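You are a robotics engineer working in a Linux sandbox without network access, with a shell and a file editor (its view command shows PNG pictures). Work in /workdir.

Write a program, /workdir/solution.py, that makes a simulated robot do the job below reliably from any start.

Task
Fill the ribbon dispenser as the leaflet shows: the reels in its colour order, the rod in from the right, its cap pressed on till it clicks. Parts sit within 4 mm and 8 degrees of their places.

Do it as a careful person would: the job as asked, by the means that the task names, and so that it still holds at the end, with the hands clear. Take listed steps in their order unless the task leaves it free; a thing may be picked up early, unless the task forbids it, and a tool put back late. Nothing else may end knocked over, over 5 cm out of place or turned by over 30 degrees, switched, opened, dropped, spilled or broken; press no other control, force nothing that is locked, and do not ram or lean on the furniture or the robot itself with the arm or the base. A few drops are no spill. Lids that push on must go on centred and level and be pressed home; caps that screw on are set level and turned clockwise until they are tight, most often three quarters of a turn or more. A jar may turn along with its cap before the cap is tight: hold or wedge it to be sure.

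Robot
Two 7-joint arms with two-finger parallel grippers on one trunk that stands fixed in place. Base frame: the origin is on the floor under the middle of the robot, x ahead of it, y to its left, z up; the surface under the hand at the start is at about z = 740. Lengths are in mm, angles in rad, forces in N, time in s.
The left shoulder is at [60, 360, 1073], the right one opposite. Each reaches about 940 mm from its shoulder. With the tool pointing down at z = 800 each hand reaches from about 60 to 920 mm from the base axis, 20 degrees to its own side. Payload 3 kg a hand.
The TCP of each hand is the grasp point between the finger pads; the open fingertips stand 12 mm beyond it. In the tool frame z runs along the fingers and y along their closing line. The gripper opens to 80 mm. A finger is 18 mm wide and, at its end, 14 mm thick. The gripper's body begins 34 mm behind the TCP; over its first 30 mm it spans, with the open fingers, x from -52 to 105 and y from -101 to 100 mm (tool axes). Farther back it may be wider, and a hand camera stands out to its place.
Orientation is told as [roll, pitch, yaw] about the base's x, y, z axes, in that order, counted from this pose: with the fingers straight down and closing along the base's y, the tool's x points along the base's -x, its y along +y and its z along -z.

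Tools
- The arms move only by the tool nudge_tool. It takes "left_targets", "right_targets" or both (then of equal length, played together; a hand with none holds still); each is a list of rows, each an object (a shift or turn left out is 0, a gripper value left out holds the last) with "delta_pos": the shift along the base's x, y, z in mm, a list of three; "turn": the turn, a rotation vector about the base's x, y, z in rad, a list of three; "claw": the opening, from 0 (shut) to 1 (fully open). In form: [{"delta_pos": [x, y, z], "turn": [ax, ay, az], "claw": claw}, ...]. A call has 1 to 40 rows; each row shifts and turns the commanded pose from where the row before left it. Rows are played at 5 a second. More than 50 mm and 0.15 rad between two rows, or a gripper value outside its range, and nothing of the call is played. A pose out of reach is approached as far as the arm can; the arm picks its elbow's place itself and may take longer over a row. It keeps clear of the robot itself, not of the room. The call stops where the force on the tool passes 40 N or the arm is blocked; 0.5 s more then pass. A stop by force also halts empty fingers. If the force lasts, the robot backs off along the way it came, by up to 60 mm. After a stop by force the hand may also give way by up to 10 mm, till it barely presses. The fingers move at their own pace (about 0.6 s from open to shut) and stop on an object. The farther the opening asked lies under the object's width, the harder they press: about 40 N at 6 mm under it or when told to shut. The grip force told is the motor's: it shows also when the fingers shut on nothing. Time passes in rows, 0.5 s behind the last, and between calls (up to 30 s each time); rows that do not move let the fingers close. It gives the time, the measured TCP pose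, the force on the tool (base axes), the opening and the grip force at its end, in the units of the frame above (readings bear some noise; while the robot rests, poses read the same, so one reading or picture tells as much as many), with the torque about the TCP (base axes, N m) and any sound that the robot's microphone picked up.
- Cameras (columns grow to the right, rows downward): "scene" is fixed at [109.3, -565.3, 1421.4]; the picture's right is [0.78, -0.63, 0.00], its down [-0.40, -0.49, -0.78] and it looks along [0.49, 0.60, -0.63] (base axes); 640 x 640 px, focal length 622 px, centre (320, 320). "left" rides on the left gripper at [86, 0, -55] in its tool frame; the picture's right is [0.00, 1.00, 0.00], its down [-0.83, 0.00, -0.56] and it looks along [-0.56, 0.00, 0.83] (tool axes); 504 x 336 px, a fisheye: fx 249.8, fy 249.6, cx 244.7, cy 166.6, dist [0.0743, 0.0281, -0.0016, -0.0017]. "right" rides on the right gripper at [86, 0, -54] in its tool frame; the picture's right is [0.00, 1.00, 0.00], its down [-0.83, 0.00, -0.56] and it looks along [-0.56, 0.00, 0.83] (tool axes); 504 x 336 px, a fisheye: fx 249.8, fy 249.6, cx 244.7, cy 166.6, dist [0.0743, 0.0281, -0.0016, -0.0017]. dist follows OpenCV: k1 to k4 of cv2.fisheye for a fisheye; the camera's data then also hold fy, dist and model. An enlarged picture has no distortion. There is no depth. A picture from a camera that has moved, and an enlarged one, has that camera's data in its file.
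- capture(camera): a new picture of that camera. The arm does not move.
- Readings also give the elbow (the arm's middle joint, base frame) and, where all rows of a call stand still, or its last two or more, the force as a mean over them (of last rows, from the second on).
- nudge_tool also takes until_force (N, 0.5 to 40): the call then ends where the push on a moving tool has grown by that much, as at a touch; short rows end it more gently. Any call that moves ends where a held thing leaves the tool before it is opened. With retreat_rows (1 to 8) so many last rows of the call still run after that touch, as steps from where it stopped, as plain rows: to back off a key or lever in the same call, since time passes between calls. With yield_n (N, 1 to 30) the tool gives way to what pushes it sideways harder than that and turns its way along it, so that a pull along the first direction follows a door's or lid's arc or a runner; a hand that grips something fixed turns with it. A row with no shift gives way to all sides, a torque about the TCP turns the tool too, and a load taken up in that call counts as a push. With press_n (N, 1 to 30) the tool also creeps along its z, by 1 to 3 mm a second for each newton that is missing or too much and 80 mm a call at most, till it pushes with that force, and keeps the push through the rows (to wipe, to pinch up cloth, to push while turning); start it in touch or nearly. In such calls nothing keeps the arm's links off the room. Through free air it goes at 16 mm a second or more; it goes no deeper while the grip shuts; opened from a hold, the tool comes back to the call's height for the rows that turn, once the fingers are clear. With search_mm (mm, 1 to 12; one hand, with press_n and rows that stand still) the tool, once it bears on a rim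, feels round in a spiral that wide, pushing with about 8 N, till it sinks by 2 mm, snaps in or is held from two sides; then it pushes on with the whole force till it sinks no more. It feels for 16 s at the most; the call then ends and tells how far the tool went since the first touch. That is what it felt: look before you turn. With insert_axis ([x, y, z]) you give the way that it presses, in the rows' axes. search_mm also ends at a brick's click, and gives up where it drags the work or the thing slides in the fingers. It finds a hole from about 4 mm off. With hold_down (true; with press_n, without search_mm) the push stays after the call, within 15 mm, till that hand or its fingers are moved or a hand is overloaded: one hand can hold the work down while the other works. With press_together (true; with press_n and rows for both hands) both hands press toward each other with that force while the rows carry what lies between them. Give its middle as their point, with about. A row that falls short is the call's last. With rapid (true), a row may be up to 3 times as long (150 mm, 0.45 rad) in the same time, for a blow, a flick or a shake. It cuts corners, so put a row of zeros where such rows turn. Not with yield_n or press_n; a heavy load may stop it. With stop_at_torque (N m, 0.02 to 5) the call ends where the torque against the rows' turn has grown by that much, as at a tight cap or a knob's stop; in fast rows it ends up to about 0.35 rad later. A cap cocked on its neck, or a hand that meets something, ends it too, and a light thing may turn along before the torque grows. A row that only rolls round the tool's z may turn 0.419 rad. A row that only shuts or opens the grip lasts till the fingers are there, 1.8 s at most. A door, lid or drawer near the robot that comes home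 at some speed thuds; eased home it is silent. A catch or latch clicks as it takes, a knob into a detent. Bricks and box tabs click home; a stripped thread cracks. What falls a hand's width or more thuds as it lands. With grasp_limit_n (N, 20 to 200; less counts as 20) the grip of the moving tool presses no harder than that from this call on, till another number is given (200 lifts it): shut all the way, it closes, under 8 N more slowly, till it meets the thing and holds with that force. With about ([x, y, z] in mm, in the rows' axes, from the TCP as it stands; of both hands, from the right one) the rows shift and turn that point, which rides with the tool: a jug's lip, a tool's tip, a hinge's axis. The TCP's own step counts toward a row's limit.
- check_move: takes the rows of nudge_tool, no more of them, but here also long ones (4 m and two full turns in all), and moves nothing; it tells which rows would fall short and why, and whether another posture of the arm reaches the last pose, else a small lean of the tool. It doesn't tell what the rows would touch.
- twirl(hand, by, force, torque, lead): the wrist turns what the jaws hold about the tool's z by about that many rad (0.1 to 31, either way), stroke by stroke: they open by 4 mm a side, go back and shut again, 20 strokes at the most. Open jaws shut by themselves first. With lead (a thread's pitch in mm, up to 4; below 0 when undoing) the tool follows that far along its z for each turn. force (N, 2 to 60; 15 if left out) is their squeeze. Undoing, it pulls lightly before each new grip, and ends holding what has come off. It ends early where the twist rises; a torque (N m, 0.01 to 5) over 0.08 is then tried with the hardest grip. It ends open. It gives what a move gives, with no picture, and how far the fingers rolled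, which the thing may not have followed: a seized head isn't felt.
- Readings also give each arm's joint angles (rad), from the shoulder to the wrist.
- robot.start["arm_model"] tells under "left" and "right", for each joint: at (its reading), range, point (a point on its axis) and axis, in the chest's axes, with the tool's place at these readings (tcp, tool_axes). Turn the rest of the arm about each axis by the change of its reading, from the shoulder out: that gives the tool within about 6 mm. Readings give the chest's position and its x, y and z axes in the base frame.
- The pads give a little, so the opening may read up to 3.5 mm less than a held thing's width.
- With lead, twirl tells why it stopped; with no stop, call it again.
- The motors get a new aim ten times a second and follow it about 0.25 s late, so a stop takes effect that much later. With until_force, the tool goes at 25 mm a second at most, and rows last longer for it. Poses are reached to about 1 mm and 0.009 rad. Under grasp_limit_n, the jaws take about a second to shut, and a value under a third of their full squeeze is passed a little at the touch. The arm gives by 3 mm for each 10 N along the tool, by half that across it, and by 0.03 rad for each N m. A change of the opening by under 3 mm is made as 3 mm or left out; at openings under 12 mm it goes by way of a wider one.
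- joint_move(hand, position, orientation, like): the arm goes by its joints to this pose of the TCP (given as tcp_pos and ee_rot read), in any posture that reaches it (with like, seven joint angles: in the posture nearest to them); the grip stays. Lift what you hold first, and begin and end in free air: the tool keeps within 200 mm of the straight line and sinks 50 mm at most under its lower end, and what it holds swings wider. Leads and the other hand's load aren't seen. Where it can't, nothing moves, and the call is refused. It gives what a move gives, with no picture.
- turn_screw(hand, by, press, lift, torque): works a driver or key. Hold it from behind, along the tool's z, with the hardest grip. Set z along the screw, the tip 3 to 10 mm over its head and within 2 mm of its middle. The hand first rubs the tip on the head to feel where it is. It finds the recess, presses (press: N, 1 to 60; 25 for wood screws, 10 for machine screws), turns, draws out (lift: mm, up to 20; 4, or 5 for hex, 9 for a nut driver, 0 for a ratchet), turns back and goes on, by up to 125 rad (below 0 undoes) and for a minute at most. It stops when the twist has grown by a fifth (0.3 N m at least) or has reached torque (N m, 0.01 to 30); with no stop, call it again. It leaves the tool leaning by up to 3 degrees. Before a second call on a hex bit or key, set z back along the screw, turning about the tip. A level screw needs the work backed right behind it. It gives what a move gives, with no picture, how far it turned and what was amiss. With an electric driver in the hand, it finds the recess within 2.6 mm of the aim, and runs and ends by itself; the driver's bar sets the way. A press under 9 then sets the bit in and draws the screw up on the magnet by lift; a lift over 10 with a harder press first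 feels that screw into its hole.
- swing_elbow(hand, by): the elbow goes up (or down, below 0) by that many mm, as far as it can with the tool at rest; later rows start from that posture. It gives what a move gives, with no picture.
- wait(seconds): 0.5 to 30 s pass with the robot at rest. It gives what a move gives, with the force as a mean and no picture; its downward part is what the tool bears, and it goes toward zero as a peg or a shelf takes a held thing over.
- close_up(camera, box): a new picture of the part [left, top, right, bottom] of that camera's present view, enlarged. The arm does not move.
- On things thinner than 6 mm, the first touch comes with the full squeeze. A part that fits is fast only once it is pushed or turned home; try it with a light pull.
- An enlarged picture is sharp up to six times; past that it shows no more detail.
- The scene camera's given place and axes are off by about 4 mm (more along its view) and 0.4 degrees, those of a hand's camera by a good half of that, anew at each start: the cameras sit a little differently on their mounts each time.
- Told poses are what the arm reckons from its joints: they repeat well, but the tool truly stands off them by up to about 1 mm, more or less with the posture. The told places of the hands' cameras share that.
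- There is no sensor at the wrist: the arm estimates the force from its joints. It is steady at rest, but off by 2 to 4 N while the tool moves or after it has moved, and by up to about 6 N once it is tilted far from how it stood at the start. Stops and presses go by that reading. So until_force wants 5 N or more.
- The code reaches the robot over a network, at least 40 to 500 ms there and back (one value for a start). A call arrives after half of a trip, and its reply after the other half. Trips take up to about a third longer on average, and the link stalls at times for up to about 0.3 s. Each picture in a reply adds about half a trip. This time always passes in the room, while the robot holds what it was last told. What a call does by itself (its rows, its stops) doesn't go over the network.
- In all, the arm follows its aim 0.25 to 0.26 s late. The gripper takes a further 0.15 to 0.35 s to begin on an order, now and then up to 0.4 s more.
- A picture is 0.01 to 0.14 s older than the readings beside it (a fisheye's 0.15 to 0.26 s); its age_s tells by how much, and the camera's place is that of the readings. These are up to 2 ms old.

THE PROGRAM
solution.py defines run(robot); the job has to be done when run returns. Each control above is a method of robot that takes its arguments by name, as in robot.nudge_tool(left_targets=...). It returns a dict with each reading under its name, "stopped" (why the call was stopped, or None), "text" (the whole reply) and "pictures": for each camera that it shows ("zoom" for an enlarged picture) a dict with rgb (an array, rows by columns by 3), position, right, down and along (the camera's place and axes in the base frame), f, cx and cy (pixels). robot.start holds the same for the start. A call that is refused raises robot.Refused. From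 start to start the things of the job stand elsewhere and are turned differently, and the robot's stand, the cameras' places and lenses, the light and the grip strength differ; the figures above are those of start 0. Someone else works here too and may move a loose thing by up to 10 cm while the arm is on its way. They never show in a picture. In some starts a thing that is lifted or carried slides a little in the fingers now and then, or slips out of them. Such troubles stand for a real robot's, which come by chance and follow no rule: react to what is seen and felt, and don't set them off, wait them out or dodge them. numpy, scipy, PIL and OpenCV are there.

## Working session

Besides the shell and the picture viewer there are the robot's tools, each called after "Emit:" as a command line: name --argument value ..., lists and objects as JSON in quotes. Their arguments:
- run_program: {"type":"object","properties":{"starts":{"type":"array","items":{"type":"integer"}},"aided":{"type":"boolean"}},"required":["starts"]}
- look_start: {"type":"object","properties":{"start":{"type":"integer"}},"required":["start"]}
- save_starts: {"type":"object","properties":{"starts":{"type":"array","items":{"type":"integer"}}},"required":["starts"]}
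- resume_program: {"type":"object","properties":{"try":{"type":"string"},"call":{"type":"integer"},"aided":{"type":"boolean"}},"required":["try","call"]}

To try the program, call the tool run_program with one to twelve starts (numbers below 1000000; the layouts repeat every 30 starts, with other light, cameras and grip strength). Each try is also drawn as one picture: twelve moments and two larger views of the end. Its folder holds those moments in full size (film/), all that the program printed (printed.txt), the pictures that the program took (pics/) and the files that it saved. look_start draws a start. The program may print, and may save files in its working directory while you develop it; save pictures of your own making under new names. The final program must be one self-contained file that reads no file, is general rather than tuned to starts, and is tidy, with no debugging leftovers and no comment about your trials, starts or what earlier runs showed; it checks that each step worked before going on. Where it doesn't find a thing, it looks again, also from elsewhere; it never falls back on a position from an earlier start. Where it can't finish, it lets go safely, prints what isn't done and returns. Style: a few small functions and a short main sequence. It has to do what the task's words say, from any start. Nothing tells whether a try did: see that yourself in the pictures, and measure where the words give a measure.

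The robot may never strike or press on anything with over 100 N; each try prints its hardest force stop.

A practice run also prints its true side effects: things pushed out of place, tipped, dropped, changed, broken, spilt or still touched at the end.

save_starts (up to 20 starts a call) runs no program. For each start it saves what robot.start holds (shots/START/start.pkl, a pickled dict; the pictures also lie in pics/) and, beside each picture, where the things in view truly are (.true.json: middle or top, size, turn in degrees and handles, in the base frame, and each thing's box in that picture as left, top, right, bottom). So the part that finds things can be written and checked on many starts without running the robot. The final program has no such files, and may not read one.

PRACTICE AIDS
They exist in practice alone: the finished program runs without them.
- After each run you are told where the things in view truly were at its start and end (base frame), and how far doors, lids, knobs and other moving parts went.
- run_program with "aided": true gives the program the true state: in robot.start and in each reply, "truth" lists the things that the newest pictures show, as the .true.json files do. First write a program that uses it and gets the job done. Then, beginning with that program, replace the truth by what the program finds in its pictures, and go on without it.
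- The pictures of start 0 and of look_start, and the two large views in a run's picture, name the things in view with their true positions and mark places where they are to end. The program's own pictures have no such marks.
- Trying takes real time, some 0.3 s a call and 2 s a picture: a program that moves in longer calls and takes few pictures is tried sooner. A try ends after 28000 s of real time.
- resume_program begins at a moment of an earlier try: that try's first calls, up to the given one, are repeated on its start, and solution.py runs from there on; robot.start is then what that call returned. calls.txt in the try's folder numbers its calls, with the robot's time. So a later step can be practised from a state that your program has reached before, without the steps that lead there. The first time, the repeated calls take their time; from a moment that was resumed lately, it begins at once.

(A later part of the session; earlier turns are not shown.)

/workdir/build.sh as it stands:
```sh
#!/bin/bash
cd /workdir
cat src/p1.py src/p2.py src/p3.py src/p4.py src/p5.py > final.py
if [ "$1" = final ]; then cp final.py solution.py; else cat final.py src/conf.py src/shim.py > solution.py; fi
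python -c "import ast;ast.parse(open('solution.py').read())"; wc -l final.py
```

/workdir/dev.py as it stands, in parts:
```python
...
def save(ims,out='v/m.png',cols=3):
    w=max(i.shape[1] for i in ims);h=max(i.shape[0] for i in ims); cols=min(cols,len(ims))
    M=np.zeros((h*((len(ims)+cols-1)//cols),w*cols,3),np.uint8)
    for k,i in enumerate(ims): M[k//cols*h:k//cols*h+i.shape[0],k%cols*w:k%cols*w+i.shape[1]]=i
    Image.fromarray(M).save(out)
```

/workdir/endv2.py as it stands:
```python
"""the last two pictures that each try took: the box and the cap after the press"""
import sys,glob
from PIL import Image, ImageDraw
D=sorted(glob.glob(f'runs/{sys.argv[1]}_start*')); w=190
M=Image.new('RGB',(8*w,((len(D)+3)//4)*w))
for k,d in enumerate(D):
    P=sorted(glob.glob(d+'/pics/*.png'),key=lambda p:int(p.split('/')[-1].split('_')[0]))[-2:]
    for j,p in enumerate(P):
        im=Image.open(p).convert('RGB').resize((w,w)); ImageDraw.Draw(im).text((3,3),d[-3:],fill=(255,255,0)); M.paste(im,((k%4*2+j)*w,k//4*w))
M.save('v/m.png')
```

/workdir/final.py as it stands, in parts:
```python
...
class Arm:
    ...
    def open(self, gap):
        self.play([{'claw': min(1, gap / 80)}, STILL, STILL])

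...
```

Emit:
resume_program --try "053_start1" --call 464 --aided true

```text
start 1: the program ran to its end; ended at 1075 s after 26 calls; force stops 0; side effects: none; picture: runs/055_start1/film.png
truly, at the start (base frame, mm): divider middle [485.0, 355.0, 771.0], turned -90.0 degrees; divider middle [485.0, 313.0, 771.0], turned -90.0 degrees; divider middle [485.0, 271.0, 771.0], turned -90.0 degrees; divider middle [485.0, 229.0, 771.0], turned -90.0 degrees; ribbon reel middle [646.0, -183.0, 758.0], turned 111.0 degrees; ribbon reel middle [681.0, 266.0, 758.0], turned -109.0 degrees; ribbon reel middle [549.0, 420.0, 758.0], turned 140.0 degrees; ribbon reel middle [642.0, -84.0, 758.0], turned 57.0 degrees; ribbon reel middle [682.0, 358.0, 758.0], turned -151.0 degrees; wooden rod middle [485.0, -123.0, 764.0], turned -87.0 degrees; end cap middle [466.0, 96.0, 757.0], turned -112.0 degrees; ribbon dispenser middle [610.0, 75.0, 775.0], turned -90.0 degrees; ribbon dispenser board middle [570.0, 75.0, 752.0], turned -90.0 degrees; ribbon dispenser leaflet middle [890.0, 29.0, 873.0], turned -95.0 degrees
truly, at the end (base frame, mm): divider middle [611.0, 35.0, 777.0], turned -90.0 degrees; divider middle [611.0, 62.0, 777.0], turned -90.0 degrees; divider middle [612.0, 90.0, 777.0], turned -90.0 degrees; divider middle [611.0, 117.0, 777.0], turned -90.0 degrees; ribbon reel middle [610.0, 130.0, 782.0], turned 0.0 degrees; ribbon reel middle [611.0, 104.0, 782.0], turned -180.0 degrees; ribbon reel middle [612.0, 75.0, 782.0], turned 0.0 degrees; ribbon reel middle [612.0, 48.0, 782.0], turned 180.0 degrees; ribbon reel middle [682.0, 358.0, 758.0], turned -151.0 degrees; wooden rod middle [485.0, -123.0, 764.0], turned -86.0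 degrees; end cap middle [458.0, 96.0, 757.0], turned -110.0 degrees; ribbon dispenser middle [611.0, 76.0, 775.0], turned -90.0 degrees; ribbon dispenser board middle [570.0, 75.0, 752.0], turned -90.0 degrees; ribbon dispenser leaflet middle [890.0, 29.0, 873.0], turned -95.0 degrees
```

```bash
cd /workdir && cut -c1-200 runs/055_start1/log.txt
```

```text
[2 t0 cpu1] locate blue reel
[5 t1011 cpu1] watch right ok pic 5 dispenser white q 0.88 at [611.6  75.6 747.8   0.1  -0.1  -0. ] moved 1.2 err [ 0.6 -0.4 -0.2] (y-90.0 t0)
[25 t1074 cpu33] fit pic 23 reel blue q 0.10 0.55 0.54 0.51 at [ 611.4   43.5  781.4 -174.5   37.2 -175.4] moved 4.5 err [-0.6 -4.5 -0.6] (y180.0 t90)
[26 t1074 cpu33] watch right ok pic 26 reel blue q 0.64 at [610.9  47.1 782.7   0.   -4.   -0.4] moved 3.5 err [-1.1 -0.9  0.7] (y180.0 t90)
[26 t1074 cpu33] FALLEN True [ -0.8 -28.5  34.9  -0.1  -0.   -0.4] err [-1.1 -0.9  0.7] (y180.0 t90)
[26 t1074 cpu33] SEATED blue reel [  0.  -27.5  34.    0.   -0.    0. ] apart 0.0
[26 t1074 cpu33] END real 699
```

```bash
cd /workdir && ./build.sh final && md5sum solution.py && awk 'length>120' solution.py | wc -l && grep -n -E "open\(['\"]|pickle|truth|import os|print\(" solution.py; python -m pyflakes solution.py 2>/dev/null; cp solution.py v/solution_056.py; mkdir -p v/src_056 && cp src/* v/src_056/
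```

```text
1302 final.py
2922f36723f3fc2e31dcce21053b6a72  solution.py
0
1224:        print('While putting down:', mishap)
1242:            print('Mishap:', mishap)
1299:        print('The dispenser is filled:', ', '.join(order))
1301:        print('Not put in:', ', '.join(part.name for part in bench.parts[2:] if not part.done))
```

Emit:
run_program --starts '[540,571,602,633,664,695,726,757,788,819,850,881]'

```text
start 540: the program ran to its end; ended at 1134 s after 586 calls; force stops 0; side effects: none; picture: runs/056_start540/film.png
truly, at the start (base frame, mm): divider middle [535.0, 255.0, 771.0], turned -90.0 degrees; divider middle [535.0, 213.0, 771.0], turned -90.0 degrees; divider middle [535.0, 171.0, 771.0], turned -90.0 degrees; divider middle [535.0, 129.0, 771.0], turned -90.0 degrees; ribbon reel middle [741.0, -283.0, 758.0], turned 152.0 degrees; ribbon reel middle [745.0, 142.0, 758.0], turned 136.0 degrees; ribbon reel middle [635.0, 235.0, 758.0], turned -90.0 degrees; ribbon reel middle [713.0, -182.0, 758.0], turned -3.0 degrees; ribbon reel middle [742.0, 267.0, 758.0], turned -56.0 degrees; wooden rod middle [535.0, -223.0, 764.0], turned -86.0 degrees; end cap middle [615.0, -134.0, 757.0], turned 65.0 degrees; ribbon dispenser middle [660.0, -25.0, 775.0], turned -90.0 degrees; ribbon dispenser board middle [620.0, -25.0, 752.0], turned -90.0 degrees; ribbon dispenser leaflet middle [935.0, 20.0, 873.0], turned -89.0 degrees
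truly, at the end (base frame, mm): divider middle [660.0, -69.0, 777.0], turned -90.0 degrees; divider middle [660.0, -41.0, 777.0], turned -90.0 degrees; divider middle [660.0, -13.0, 777.0], turned -90.0 degrees; divider middle [660.0, 14.0, 777.0], turned -90.0 degrees; ribbon reel middle [659.0, 28.0, 782.0], turned 0.0 degrees; ribbon reel middle [662.0, 1.0, 782.0], turned 180.0 degrees; ribbon reel middle [659.0, -27.0, 782.0], turned -1.0 degrees; ribbon reel middle [660.0, -54.0, 782.0], turned 180.0 degrees; ribbon reel middle [660.0, -81.0, 782.0], turned -1.0 degrees; wooden rod middle [661.0, -31.0, 781.0], turned 71.0 degrees; end cap middle [660.0, 57.0, 781.0], turned -180.0 degrees
The dispenser is filled: red, yellow, green, blue, pink

start 571: the program ran to its end; ended at 1006 s after 561 calls; force stops 0; side effects: none; picture: runs/056_start571/film.png
truly, at the start (base frame, mm): divider middle [485.0, 355.0, 771.0], turned -90.0 degrees; divider middle [485.0, 313.0, 771.0], turned -90.0 degrees; divider middle [485.0, 271.0, 771.0], turned -90.0 degrees; divider middle [485.0, 229.0, 771.0], turned -90.0 degrees; ribbon reel middle [646.0, -183.0, 758.0], turned 111.0 degrees; ribbon reel middle [681.0, 266.0, 758.0], turned -109.0 degrees; ribbon reel middle [549.0, 420.0, 758.0], turned 140.0 degrees; ribbon reel middle [642.0, -84.0, 758.0], turned 56.0 degrees; ribbon reel middle [682.0, 358.0, 758.0], turned -151.0 degrees; wooden rod middle [485.0, -123.0, 764.0], turned -87.0 degrees; end cap middle [466.0, 96.0, 757.0], turned -112.0 degrees; ribbon dispenser board middle [570.0, 75.0, 752.0], turned -90.0 degrees; ribbon dispenser middle [610.0, 75.0, 775.0], turned -90.0 degrees
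truly, at the end (base frame, mm): divider middle [611.0, 33.0, 777.0], turned -90.0 degrees; divider middle [611.0, 61.0, 777.0], turned -90.0 degrees; divider middle [611.0, 88.0, 777.0], turned -90.0 degrees; divider middle [611.0, 116.0, 777.0], turned -90.0 degrees; ribbon reel middle [611.0, 130.0, 782.0], turned 0.0 degrees; ribbon reel middle [612.0, 103.0, 782.0], turned 0.0 degrees; ribbon reel middle [612.0, 74.0, 782.0], turned 0.0 degrees; ribbon reel middle [612.0, 48.0, 782.0], turned 0.0 degrees; ribbon reel middle [610.0, 20.0, 782.0], turned 0.0 degrees; wooden rod middle [611.0, 71.0, 781.0], turned 0.0 degrees; end cap middle [611.0, 159.0, 781.0], turned 0.0 degrees
The dispenser is filled: red, yellow, green, blue, pink

start 602: the program ran to its end; ended at 1083 s after 608 calls; force stops 0; side effects: none; picture: runs/056_start602/film.png
truly, at the start (base frame, mm): divider middle [535.0, 305.0, 771.0], turned -90.0 degrees; divider middle [535.0, 263.0, 771.0], turned -90.0 degrees; divider middle [535.0, 221.0, 771.0], turned -90.0 degrees; divider middle [535.0, 179.0, 771.0], turned -90.0 degrees; ribbon reel middle [735.0, -245.0, 758.0], turned -90.0 degrees; ribbon reel middle [727.0, 281.0, 758.0], turned 73.0 degrees; ribbon reel middle [654.0, 373.0, 758.0], turned 113.0 degrees; ribbon reel middle [699.0, -160.0, 758.0], turned 178.0 degrees; ribbon reel middle [747.0, 369.0, 758.0], turned 18.0 degrees; wooden rod middle [535.0, -173.0, 764.0], turned -86.0 degrees; end cap middle [598.0, 140.0, 757.0], turned -74.0 degrees; ribbon dispenser middle [660.0, 25.0, 775.0], turned -90.0 degrees; ribbon dispenser board middle [620.0, 25.0, 752.0], turned -90.0 degrees
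truly, at the end (base frame, mm): divider middle [661.0, -16.0, 777.0], turned -90.0 degrees; divider middle [660.0, 11.0, 777.0], turned -90.0 degrees; divider middle [661.0, 39.0, 777.0], turned -90.0 degrees; divider middle [660.0, 67.0, 777.0], turned -90.0 degrees; ribbon reel middle [661.0, 81.0, 782.0], turned -179.0 degrees; ribbon reel middle [659.0, 53.0, 782.0], turned -180.0 degrees; ribbon reel middle [660.0, 25.0, 782.0], turned 0.0 degrees; ribbon reel middle [662.0, -1.0, 782.0], turned -180.0 degrees; ribbon reel middle [661.0, -30.0, 782.0], turned 180.0 degrees; wooden rod middle [661.0, 22.0, 781.0], turned 1.0 degrees; end cap middle [660.0, 110.0, 781.0], turned 0.0 degrees
Mishap: the red reel has moved
The dispenser is filled: red, yellow, green, blue, pink

start 633: the program ran to its end; ended at 1143 s after 568 calls; force stops 0; side effects: none; picture: runs/056_start633/film.png
truly, at the start (base frame, mm): divider middle [585.0, 255.0, 771.0], turned -90.0 degrees; divider middle [585.0, 213.0, 771.0], turned -90.0 degrees; divider middle [585.0, 171.0, 771.0], turned -90.0 degrees; divider middle [585.0, 129.0, 771.0], turned -90.0 degrees; ribbon reel middle [785.0, -295.0, 758.0], turned -90.0 degrees; ribbon reel middle [754.0, 155.0, 758.0], turned 103.0 degrees; ribbon reel middle [701.0, 332.0, 757.0], turned -95.0 degrees; ribbon reel middle [756.0, -187.0, 758.0], turned -122.0 degrees; ribbon reel middle [815.0, 278.0, 758.0], turned 95.0 degrees; wooden rod middle [585.0, -223.0, 764.0], turned -86.0 degrees; end cap middle [552.0, 52.0, 757.0], turned 130.0 degrees; ribbon dispenser board middle [670.0, -25.0, 752.0], turned -90.0 degrees; ribbon dispenser middle [710.0, -25.0, 775.0], turned -90.0 degrees
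truly, at the end (base frame, mm): divider middle [711.0, -67.0, 777.0], turned -90.0 degrees; divider middle [711.0, -40.0, 777.0], turned -90.0 degrees; divider middle [711.0, -12.0, 777.0], turned -90.0 degrees; divider middle [711.0, 15.0, 777.0], turned -90.0 degrees; ribbon reel middle [709.0, 28.0, 782.0], turned -180.0 degrees; ribbon reel middle [711.0, 1.0, 782.0], turned -180.0 degrees; ribbon reel middle [712.0, -26.0, 782.0], turned -179.0 degrees; ribbon reel middle [712.0, -53.0, 782.0], turned -180.0 degrees; ribbon reel middle [709.0, -81.0, 782.0], turned -180.0 degrees; wooden rod middle [711.0, -29.0, 781.0], turned 22.0 degrees; end cap middle [711.0, 59.0, 781.0], turned -180.0 degrees
The dispenser is filled: red, yellow, green, blue, pink

start 664: the program ran to its end; ended at 1632 s after 724 calls; force stops 0; side effects: none; picture: runs/056_start664/film.png
truly, at the start (base frame, mm): divider middle [435.0, 305.0, 771.0], turned -90.0 degrees; divider middle [435.0, 263.0, 771.0], turned -90.0 degrees; divider middle [435.0, 221.0, 771.0], turned -90.0 degrees; divider middle [435.0, 179.0, 771.0], turned -90.0 degrees; ribbon reel middle [635.0, -245.0, 758.0], turned -90.0 degrees; ribbon reel middle [625.0, 195.0, 758.0], turned -90.0 degrees; ribbon reel middle [535.0, 285.0, 758.0], turned -90.0 degrees; ribbon reel middle [605.0, -102.0, 758.0], turned 38.0 degrees; ribbon reel middle [625.0, 295.0, 758.0], turned -90.0 degrees; wooden rod middle [435.0, -173.0, 764.0], turned -86.0 degrees; end cap middle [389.0, -23.0, 757.0], turned -177.0 degrees; ribbon dispenser middle [560.0, 25.0, 775.0], turned -90.0 degrees; ribbon dispenser board middle [520.0, 25.0, 752.0], turned -90.0 degrees; ribbon dispenser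 leaflet middle [810.0, -39.0, 873.0], turned -85.0 degrees
truly, at the end (base frame, mm): divider middle [561.0, -16.0, 777.0], turned -90.0 degrees; divider middle [560.0, 11.0, 777.0], turned -90.0 degrees; divider middle [561.0, 38.0, 777.0], turned -90.0 degrees; divider middle [561.0, 66.0, 777.0], turned -90.0 degrees; ribbon reel middle [559.0, 79.0, 782.0], turned 180.0 degrees; ribbon reel middle [559.0, 52.0, 782.0], turned -179.0 degrees; ribbon reel middle [558.0, 25.0, 782.0], turned -180.0 degrees; ribbon reel middle [561.0, -2.0, 782.0], turned -179.0 degrees; ribbon reel middle [559.0, -30.0, 782.0], turned 1.0 degrees; wooden rod middle [561.0, 22.0, 781.0], turned 74.0 degrees; end cap middle [560.0, 110.0, 781.0], turned -180.0 degrees
Mishap: the divider slipped from the fingers
Mishap: the cap has moved
Mishap: the cap has moved
The dispenser is filled: red, yellow, green, blue, pink

start 695: the program ran to its end; ended at 1083 s after 606 calls; force stops 0; side effects: none; picture: runs/056_start695/film.png
truly, at the start (base frame, mm): divider middle [385.0, 355.0, 771.0], turned -90.0 degrees; divider middle [385.0, 313.0, 771.0], turned -90.0 degrees; divider middle [385.0, 271.0, 771.0], turned -90.0 degrees; divider middle [385.0, 229.0, 771.0], turned -90.0 degrees; ribbon reel middle [585.0, -195.0, 758.0], turned -90.0 degrees; ribbon reel middle [612.0, 143.0, 758.0], turned -179.0 degrees; ribbon reel middle [478.0, 224.0, 758.0], turned -121.0 degrees; ribbon reel middle [611.0, -119.0, 758.0], turned -95.0 degrees; ribbon reel middle [575.0, 345.0, 758.0], turned -90.0 degrees; wooden rod middle [385.0, -123.0, 764.0], turned -85.0 degrees; end cap middle [377.0, 7.0, 757.0], turned 145.0 degrees; ribbon dispenser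 middle [510.0, 75.0, 775.0], turned -90.0 degrees; ribbon dispenser board middle [470.0, 75.0, 752.0], turned -90.0 degrees; ribbon dispenser leaflet middle [785.0, 32.0, 873.0], turned -89.0 degrees
truly, at the end (base frame, mm): divider middle [512.0, 35.0, 777.0], turned -89.0 degrees; divider middle [511.0, 62.0, 777.0], turned -89.0 degrees; divider middle [510.0, 90.0, 777.0], turned -90.0 degrees; divider middle [510.0, 117.0, 777.0], turned -90.0 degrees; ribbon reel middle [512.0, 131.0, 782.0], turned -180.0 degrees; ribbon reel middle [508.0, 105.0, 782.0], turned 0.0 degrees; ribbon reel middle [510.0, 76.0, 782.0], turned 1.0 degrees; ribbon reel middle [511.0, 49.0, 782.0], turned -179.0 degrees; ribbon reel middle [510.0, 21.0, 782.0], turned 1.0 degrees; wooden rod middle [511.0, 73.0, 781.0], turned 1.0 degrees; end cap middle [510.0, 160.0, 781.0], turned -180.0 degrees
Mishap: the yellow reel slipped from the fingers
The dispenser is filled: red, yellow, green, blue, pink

start 726: the program ran to its end; ended at 982 s after 592 calls; force stops 0; side effects: none; picture: runs/056_start726/film.png
truly, at the start (base frame, mm): divider middle [435.0, 155.0, 771.0], turned -90.0 degrees; divider middle [435.0, 113.0, 771.0], turned -90.0 degrees; divider middle [435.0, 71.0, 771.0], turned -90.0 degrees; divider middle [435.0, 29.0, 771.0], turned -90.0 degrees; ribbon reel middle [635.0, -395.0, 758.0], turned -90.0 degrees; ribbon reel middle [619.0, 10.0, 758.0], turned 104.0 degrees; ribbon reel middle [537.0, 48.0, 758.0], turned 163.0 degrees; ribbon reel middle [618.0, -313.0, 758.0], turned -22.0 degrees; ribbon reel middle [665.0, 199.0, 758.0], turned -141.0 degrees; wooden rod middle [435.0, -323.0, 764.0], turned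 -86.0 degrees; end cap middle [393.0, -104.0, 757.0], turned 144.0 degrees; ribbon dispenser middle [560.0, -125.0, 775.0], turned -90.0 degrees; ribbon dispenser board middle [520.0, -125.0, 752.0], turned -90.0 degrees; ribbon dispenser leaflet middle [807.0, -195.0, 873.0], turned -86.0 degrees
truly, at the end (base frame, mm): divider middle [561.0, -166.0, 777.0], turned -90.0 degrees; divider middle [561.0, -138.0, 777.0], turned -90.0 degrees; divider middle [561.0, -111.0, 777.0], turned -90.0 degrees; divider middle [561.0, -83.0, 777.0], turned -91.0 degrees; ribbon reel middle [561.0, -70.0, 782.0], turned 179.0 degrees; ribbon reel middle [561.0, -97.0, 782.0], turned 179.0 degrees; ribbon reel middle [562.0, -125.0, 782.0], turned 0.0 degrees; ribbon reel middle [562.0, -152.0, 782.0], turned 180.0 degrees; ribbon reel middle [560.0, -179.0, 782.0], turned -1.0 degrees; wooden rod middle [561.0, -128.0, 781.0], turned 0.0 degrees; end cap middle [562.0, -40.0, 781.0], turned 180.0 degrees
The dispenser is filled: red, yellow, green, blue, pink

start 757: the program ran to its end; ended at 1060 s after 578 calls; force stops 0; side effects: none; picture: runs/056_start757/film.png
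truly, at the start (base frame, mm): divider middle [535.0, 155.0, 771.0], turned -90.0 degrees; divider middle [535.0, 113.0, 771.0], turned -90.0 degrees; divider middle [535.0, 71.0, 771.0], turned -90.0 degrees; divider middle [535.0, 29.0, 771.0], turned -90.0 degrees; ribbon reel middle [735.0, -395.0, 758.0], turned -90.0 degrees; ribbon reel middle [692.0, 34.0, 758.0], turned 25.0 degrees; ribbon reel middle [607.0, 233.0, 756.0], turned -168.0 degrees; ribbon reel middle [709.0, -263.0, 758.0], turned 37.0 degrees; ribbon reel middle [723.0, 215.0, 758.0], turned -105.0 degrees; wooden rod middle [535.0, -323.0, 764.0], turned -86.0 degrees; end cap middle [550.0, -64.0, 757.0], turned -153.0 degrees; ribbon dispenser middle [660.0, -125.0, 775.0], turned -90.0 degrees; ribbon dispenser board middle [620.0, -125.0, 752.0], turned -90.0 degrees; ribbon dispenser leaflet middle [949.0, -112.0, 873.0], turned -80.0 degrees
truly, at the end (base frame, mm): divider middle [661.0, -167.0, 777.0], turned -90.0 degrees; divider middle [661.0, -139.0, 777.0], turned -90.0 degrees; divider middle [661.0, -112.0, 777.0], turned -90.0 degrees; divider middle [660.0, -84.0, 777.0], turned -90.0 degrees; ribbon reel middle [661.0, -71.0, 782.0], turned 0.0 degrees; ribbon reel middle [662.0, -98.0, 782.0], turned -180.0 degrees; ribbon reel middle [662.0, -125.0, 782.0], turned -180.0 degrees; ribbon reel middle [661.0, -152.0, 782.0], turned -180.0 degrees; ribbon reel middle [662.0, -181.0, 782.0], turned 0.0 degrees; wooden rod middle [661.0, -129.0, 781.0], turned -180.0 degrees; end cap middle [660.0, -41.0, 781.0], turned 0.0 degrees
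The dispenser is filled: red, yellow, green, blue, pink

start 788: the program ran to its end; ended at 1222 s after 616 calls; force stops 0; side effects: none; picture: runs/056_start788/film.png
truly, at the start (base frame, mm): divider middle [435.0, 155.0, 771.0], turned -90.0 degrees; divider middle [435.0, 113.0, 771.0], turned -90.0 degrees; divider middle [435.0, 71.0, 771.0], turned -90.0 degrees; divider middle [435.0, 29.0, 771.0], turned -90.0 degrees; ribbon reel middle [654.0, -369.0, 758.0], turned 94.0 degrees; ribbon reel middle [643.0, 57.0, 758.0], turned 74.0 degrees; ribbon reel middle [528.0, 155.0, 758.0], turned -25.0 degrees; ribbon reel middle [635.0, -295.0, 758.0], turned -90.0 degrees; ribbon reel middle [634.0, 187.0, 758.0], turned 82.0 degrees; wooden rod middle [435.0, -323.0, 764.0], turned -85.0 degrees; end cap middle [483.0, -6.0, 757.0], turned 82.0 degrees; ribbon dispenser middle [560.0, -125.0, 775.0], turned -90.0 degrees; ribbon dispenser board middle [520.0, -125.0, 752.0], turned -90.0 degrees; ribbon dispenser leaflet middle [825.0, -172.0, 873.0], turned -96.0 degrees
truly, at the end (base frame, mm): divider middle [561.0, -167.0, 777.0], turned -90.0 degrees; divider middle [560.0, -139.0, 777.0], turned -90.0 degrees; divider middle [560.0, -111.0, 777.0], turned -90.0 degrees; divider middle [561.0, -84.0, 777.0], turned -90.0 degrees; ribbon reel middle [562.0, -70.0, 782.0], turned 0.0 degrees; ribbon reel middle [562.0, -98.0, 782.0], turned 180.0 degrees; ribbon reel middle [559.0, -125.0, 782.0], turned -1.0 degrees; ribbon reel middle [562.0, -153.0, 782.0], turned 0.0 degrees; ribbon reel middle [561.0, -180.0, 782.0], turned 180.0 degrees; wooden rod middle [561.0, -129.0, 781.0], turned 157.0 degrees; end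 cap middle [561.0, -41.0, 781.0], turned 180.0 degrees
Mishap: the yellow reel has moved
The dispenser is filled: red, yellow, green, blue, pink

start 819: the program ran to its end; ended at 1099 s after 617 calls; force stops 0; side effects: none; picture: runs/056_start819/film.png
truly, at the start (base frame, mm): divider middle [485.0, 205.0, 771.0], turned -90.0 degrees; divider middle [485.0, 163.0, 771.0], turned -90.0 degrees; divider middle [485.0, 121.0, 771.0], turned -90.0 degrees; divider middle [485.0, 79.0, 771.0], turned -90.0 degrees; ribbon reel middle [830.0, -340.0, 750.0], turned -66.0 degrees; ribbon reel middle [703.0, 68.0, 758.0], turned 85.0 degrees; ribbon reel middle [570.0, 252.0, 758.0], turned -122.0 degrees; ribbon reel middle [659.0, -199.0, 758.0], turned 68.0 degrees; ribbon reel middle [732.0, 253.0, 756.0], turned 29.0 degrees; wooden rod middle [485.0, -273.0, 764.0], turned -87.0 degrees; end cap middle [501.0, -17.0, 757.0], turned -80.0 degrees; ribbon dispenser middle [610.0, -75.0, 775.0], turned -90.0 degrees; ribbon dispenser leaflet middle [891.0, -50.0, 873.0], turned -101.0 degrees; ribbon dispenser board middle [570.0, -75.0, 752.0], turned -90.0 degrees
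truly, at the end (base frame, mm): divider middle [612.0, -115.0, 777.0], turned -90.0 degrees; divider middle [611.0, -88.0, 777.0], turned -90.0 degrees; divider middle [612.0, -60.0, 777.0], turned -90.0 degrees; divider middle [611.0, -33.0, 777.0], turned -90.0 degrees; ribbon reel middle [612.0, -19.0, 782.0], turned -180.0 degrees; ribbon reel middle [611.0, -47.0, 782.0], turned -180.0 degrees; ribbon reel middle [612.0, -74.0, 782.0], turned 0.0 degrees; ribbon reel middle [612.0, -101.0, 782.0], turned 180.0 degrees; ribbon reel middle [610.0, -129.0, 782.0], turned -180.0 degrees; wooden rod middle [612.0, -78.0, 781.0], turned 0.0 degrees; end cap middle [611.0, 10.0, 781.0], turned 0.0 degrees
Mishap: the green reel slipped from the fingers
Mishap: the blue reel slipped from the fingers
The dispenser is filled: red, yellow, green, blue, pink

start 850: the program ran to its end; ended at 1027 s after 591 calls; force stops 0; side effects: none; picture: runs/056_start850/film.png
truly, at the start (base frame, mm): divider middle [435.0, 355.0, 771.0], turned -90.0 degrees; divider middle [435.0, 313.0, 771.0], turned -90.0 degrees; divider middle [435.0, 271.0, 771.0], turned -90.0 degrees; divider middle [435.0, 229.0, 771.0], turned -90.0 degrees; ribbon reel middle [595.0, -182.0, 758.0], turned 47.0 degrees; ribbon reel middle [619.0, 224.0, 758.0], turned -69.0 degrees; ribbon reel middle [486.0, 405.0, 758.0], turned 88.0 degrees; ribbon reel middle [647.0, 13.0, 758.0], turned -172.0 degrees; ribbon reel middle [607.0, 422.0, 758.0], turned 92.0 degrees; wooden rod middle [435.0, -123.0, 764.0], turned -87.0 degrees; end cap middle [374.0, 168.0, 757.0], turned 60.0 degrees; ribbon dispenser middle [560.0, 75.0, 775.0], turned -90.0 degrees; ribbon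 dispenser leaflet middle [847.0, 64.0, 873.0], turned -88.0 degrees; ribbon dispenser board middle [520.0, 75.0, 752.0], turned -90.0 degrees
truly, at the end (base frame, mm): divider middle [561.0, 33.0, 777.0], turned -90.0 degrees; divider middle [560.0, 61.0, 777.0], turned -89.0 degrees; divider middle [561.0, 88.0, 777.0], turned -90.0 degrees; divider middle [561.0, 116.0, 777.0], turned -89.0 degrees; ribbon reel middle [559.0, 130.0, 782.0], turned 1.0 degrees; ribbon reel middle [560.0, 102.0, 782.0], turned 0.0 degrees; ribbon reel middle [561.0, 74.0, 782.0], turned 0.0 degrees; ribbon reel middle [560.0, 47.0, 782.0], turned 179.0 degrees; ribbon reel middle [560.0, 20.0, 782.0], turned 1.0 degrees; wooden rod middle [561.0, 72.0, 781.0], turned 1.0 degrees; end cap middle [560.0, 159.0, 781.0], turned -179.0 degrees
The dispenser is filled: red, yellow, green, blue, pink

start 881: the program ran to its end; ended at 1216 s after 684 calls; force stops 0; side effects: none; picture: runs/056_start881/film.png
truly, at the start (base frame, mm): divider middle [435.0, 355.0, 771.0], turned -90.0 degrees; divider middle [435.0, 313.0, 771.0], turned -90.0 degrees; divider middle [435.0, 271.0, 771.0], turned -90.0 degrees; divider middle [435.0, 229.0, 771.0], turned -90.0 degrees; ribbon reel middle [612.0, -177.0, 758.0], turned -13.0 degrees; ribbon reel middle [588.0, 233.0, 758.0], turned 75.0 degrees; ribbon reel middle [554.0, 368.0, 758.0], turned -74.0 degrees; ribbon reel middle [627.0, -88.0, 758.0], turned 61.0 degrees; ribbon reel middle [642.0, 367.0, 758.0], turned 89.0 degrees; wooden rod middle [435.0, -123.0, 764.0], turned -86.0 degrees; end cap middle [437.0, 23.0, 757.0], turned -91.0 degrees; ribbon dispenser middle [560.0, 75.0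, 775.0], turned -90.0 degrees; ribbon dispenser leaflet middle [839.0, 64.0, 873.0], turned -88.0 degrees; ribbon dispenser board middle [520.0, 75.0, 752.0], turned -90.0 degrees
truly, at the end (base frame, mm): divider middle [561.0, 34.0, 777.0], turned -90.0 degrees; divider middle [561.0, 61.0, 777.0], turned -89.0 degrees; divider middle [561.0, 89.0, 777.0], turned -89.0 degrees; divider middle [560.0, 117.0, 777.0], turned -89.0 degrees; ribbon reel middle [558.0, 129.0, 782.0], turned -179.0 degrees; ribbon reel middle [559.0, 101.0, 782.0], turned -180.0 degrees; ribbon reel middle [559.0, 75.0, 782.0], turned -180.0 degrees; ribbon reel middle [559.0, 48.0, 782.0], turned 1.0 degrees; ribbon reel middle [559.0, 20.0, 782.0], turned 1.0 degrees; wooden rod middle [560.0, 72.0, 781.0], turned 1.0 degrees; end cap middle [559.0, 160.0, 781.0], turned 1.0 degrees
Mishap: the green reel slipped from the fingers
Mishap: the pink reel slipped from the fingers
Mishap: the pink reel slipped from the fingers
The dispenser is filled: red, yellow, green, blue, pink
```

```bash
cd /workdir && python endv2.py 056 && python - <<'E'
import glob
from PIL import Image, ImageDraw
D=sorted(glob.glob('runs/056_start*'))
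M=Image.new('RGB',(4*400,3*400))
for k,d in enumerate(D):
    im=Image.open(d+'/film.png').convert('RGB').crop((120,600,520,1000)); ImageDraw.Draw(im).text((3,3),d[-3:],fill=(255,0,0)); M.paste(im,(k%4*400,k//4*400))
M.save('v/m2.png')
E
ls runs/056_start664/pics | tail -60 | tr '\n' ' '; ls runs/056_start664/film
```

```text
640_zoom.json 640_zoom.png 645_zoom.json 645_zoom.png 649_zoom.json 649_zoom.png 652_zoom.json 652_zoom.png 653_zoom.json 653_zoom.png 661_zoom.json 661_zoom.png 663_zoom.json 663_zoom.png 670_zoom.json 670_zoom.png 673_zoom.json 673_zoom.png 677_zoom.json 677_zoom.png 680_zoom.json 680_zoom.png 683_left.json 683_left.png 688_left.json 688_left.png 691_left.json 691_left.png 696_left.json 696_left.png 699_left.json 699_left.png 704_right.json 704_right.png 711_zoom.json 711_zoom.png 717_zoom.json 717_zoom.png 722_zoom.json 722_zoom.png 726_zoom.json 726_zoom.png 733_zoom.json 733_zoom.png 737_zoom.json 737_zoom.png 747_zoom.json 747_zoom.png 748_zoom.json 748_zoom.png 752_zoom.json 752_zoom.png 763_zoom.json 763_zoom.png 764_zoom.json 764_zoom.png 779_zoom.json 779_zoom.png 785_zoom.json 785_zoom.png 00_0s.png
01_50s.png
02_100s.png
03_139s.png
04_225s.png
05_347s.png
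06_581s.png
07_758s.png
08_939s.png
09_1108s.png
10_1363s.png
11_1632s.png
```

View /workdir/v/m.png

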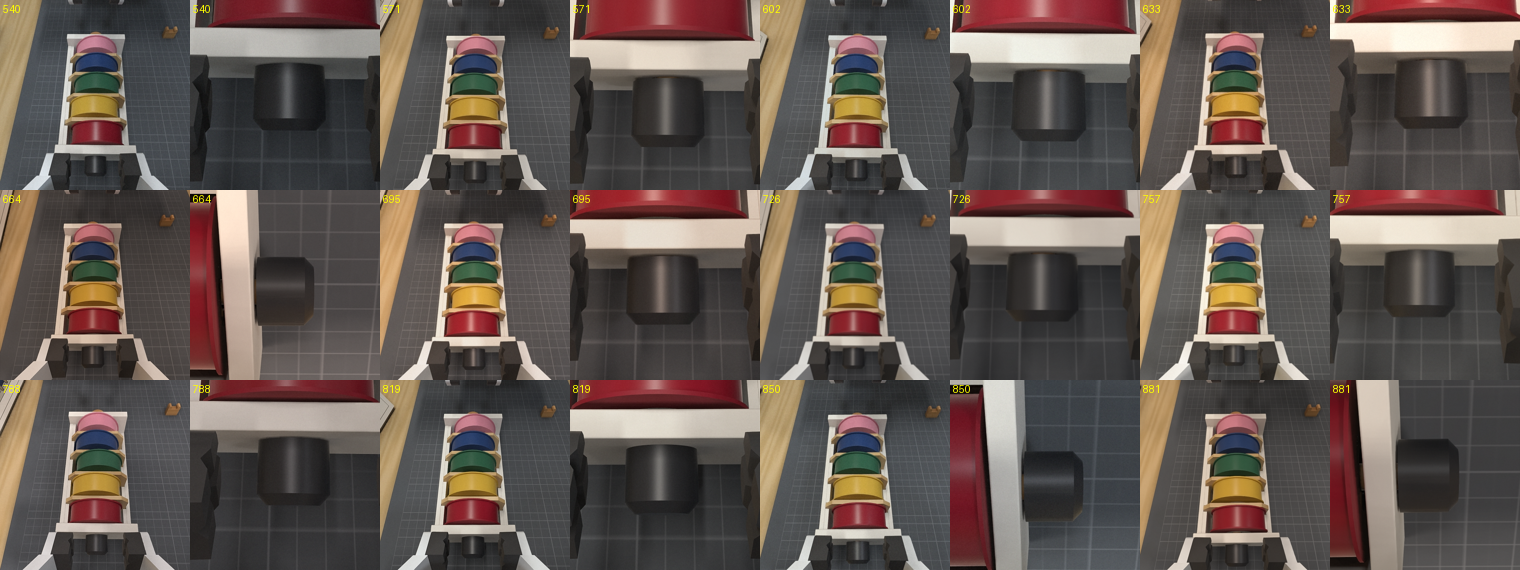

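```bash
cd /workdir && python - <<'E'
import glob
from PIL import Image, ImageDraw
P=sorted(glob.glob('runs/056_start664/pics/*.png'),key=lambda p:int(p.split('/')[-1].split('_')[0]))[-40:-6]
w=170
M=Image.new('RGB',(9*w,4*w))
for k,p in enumerate(P):
    im=Image.open(p).convert('RGB').resize((w,w)); ImageDraw.Draw(im).text((3,3),p.split('/')[-1],fill=(255,255,0)); M.paste(im,(k%9*w,k//9*w))
M.save('v/m.png')
E
```

```text
(no output)
```

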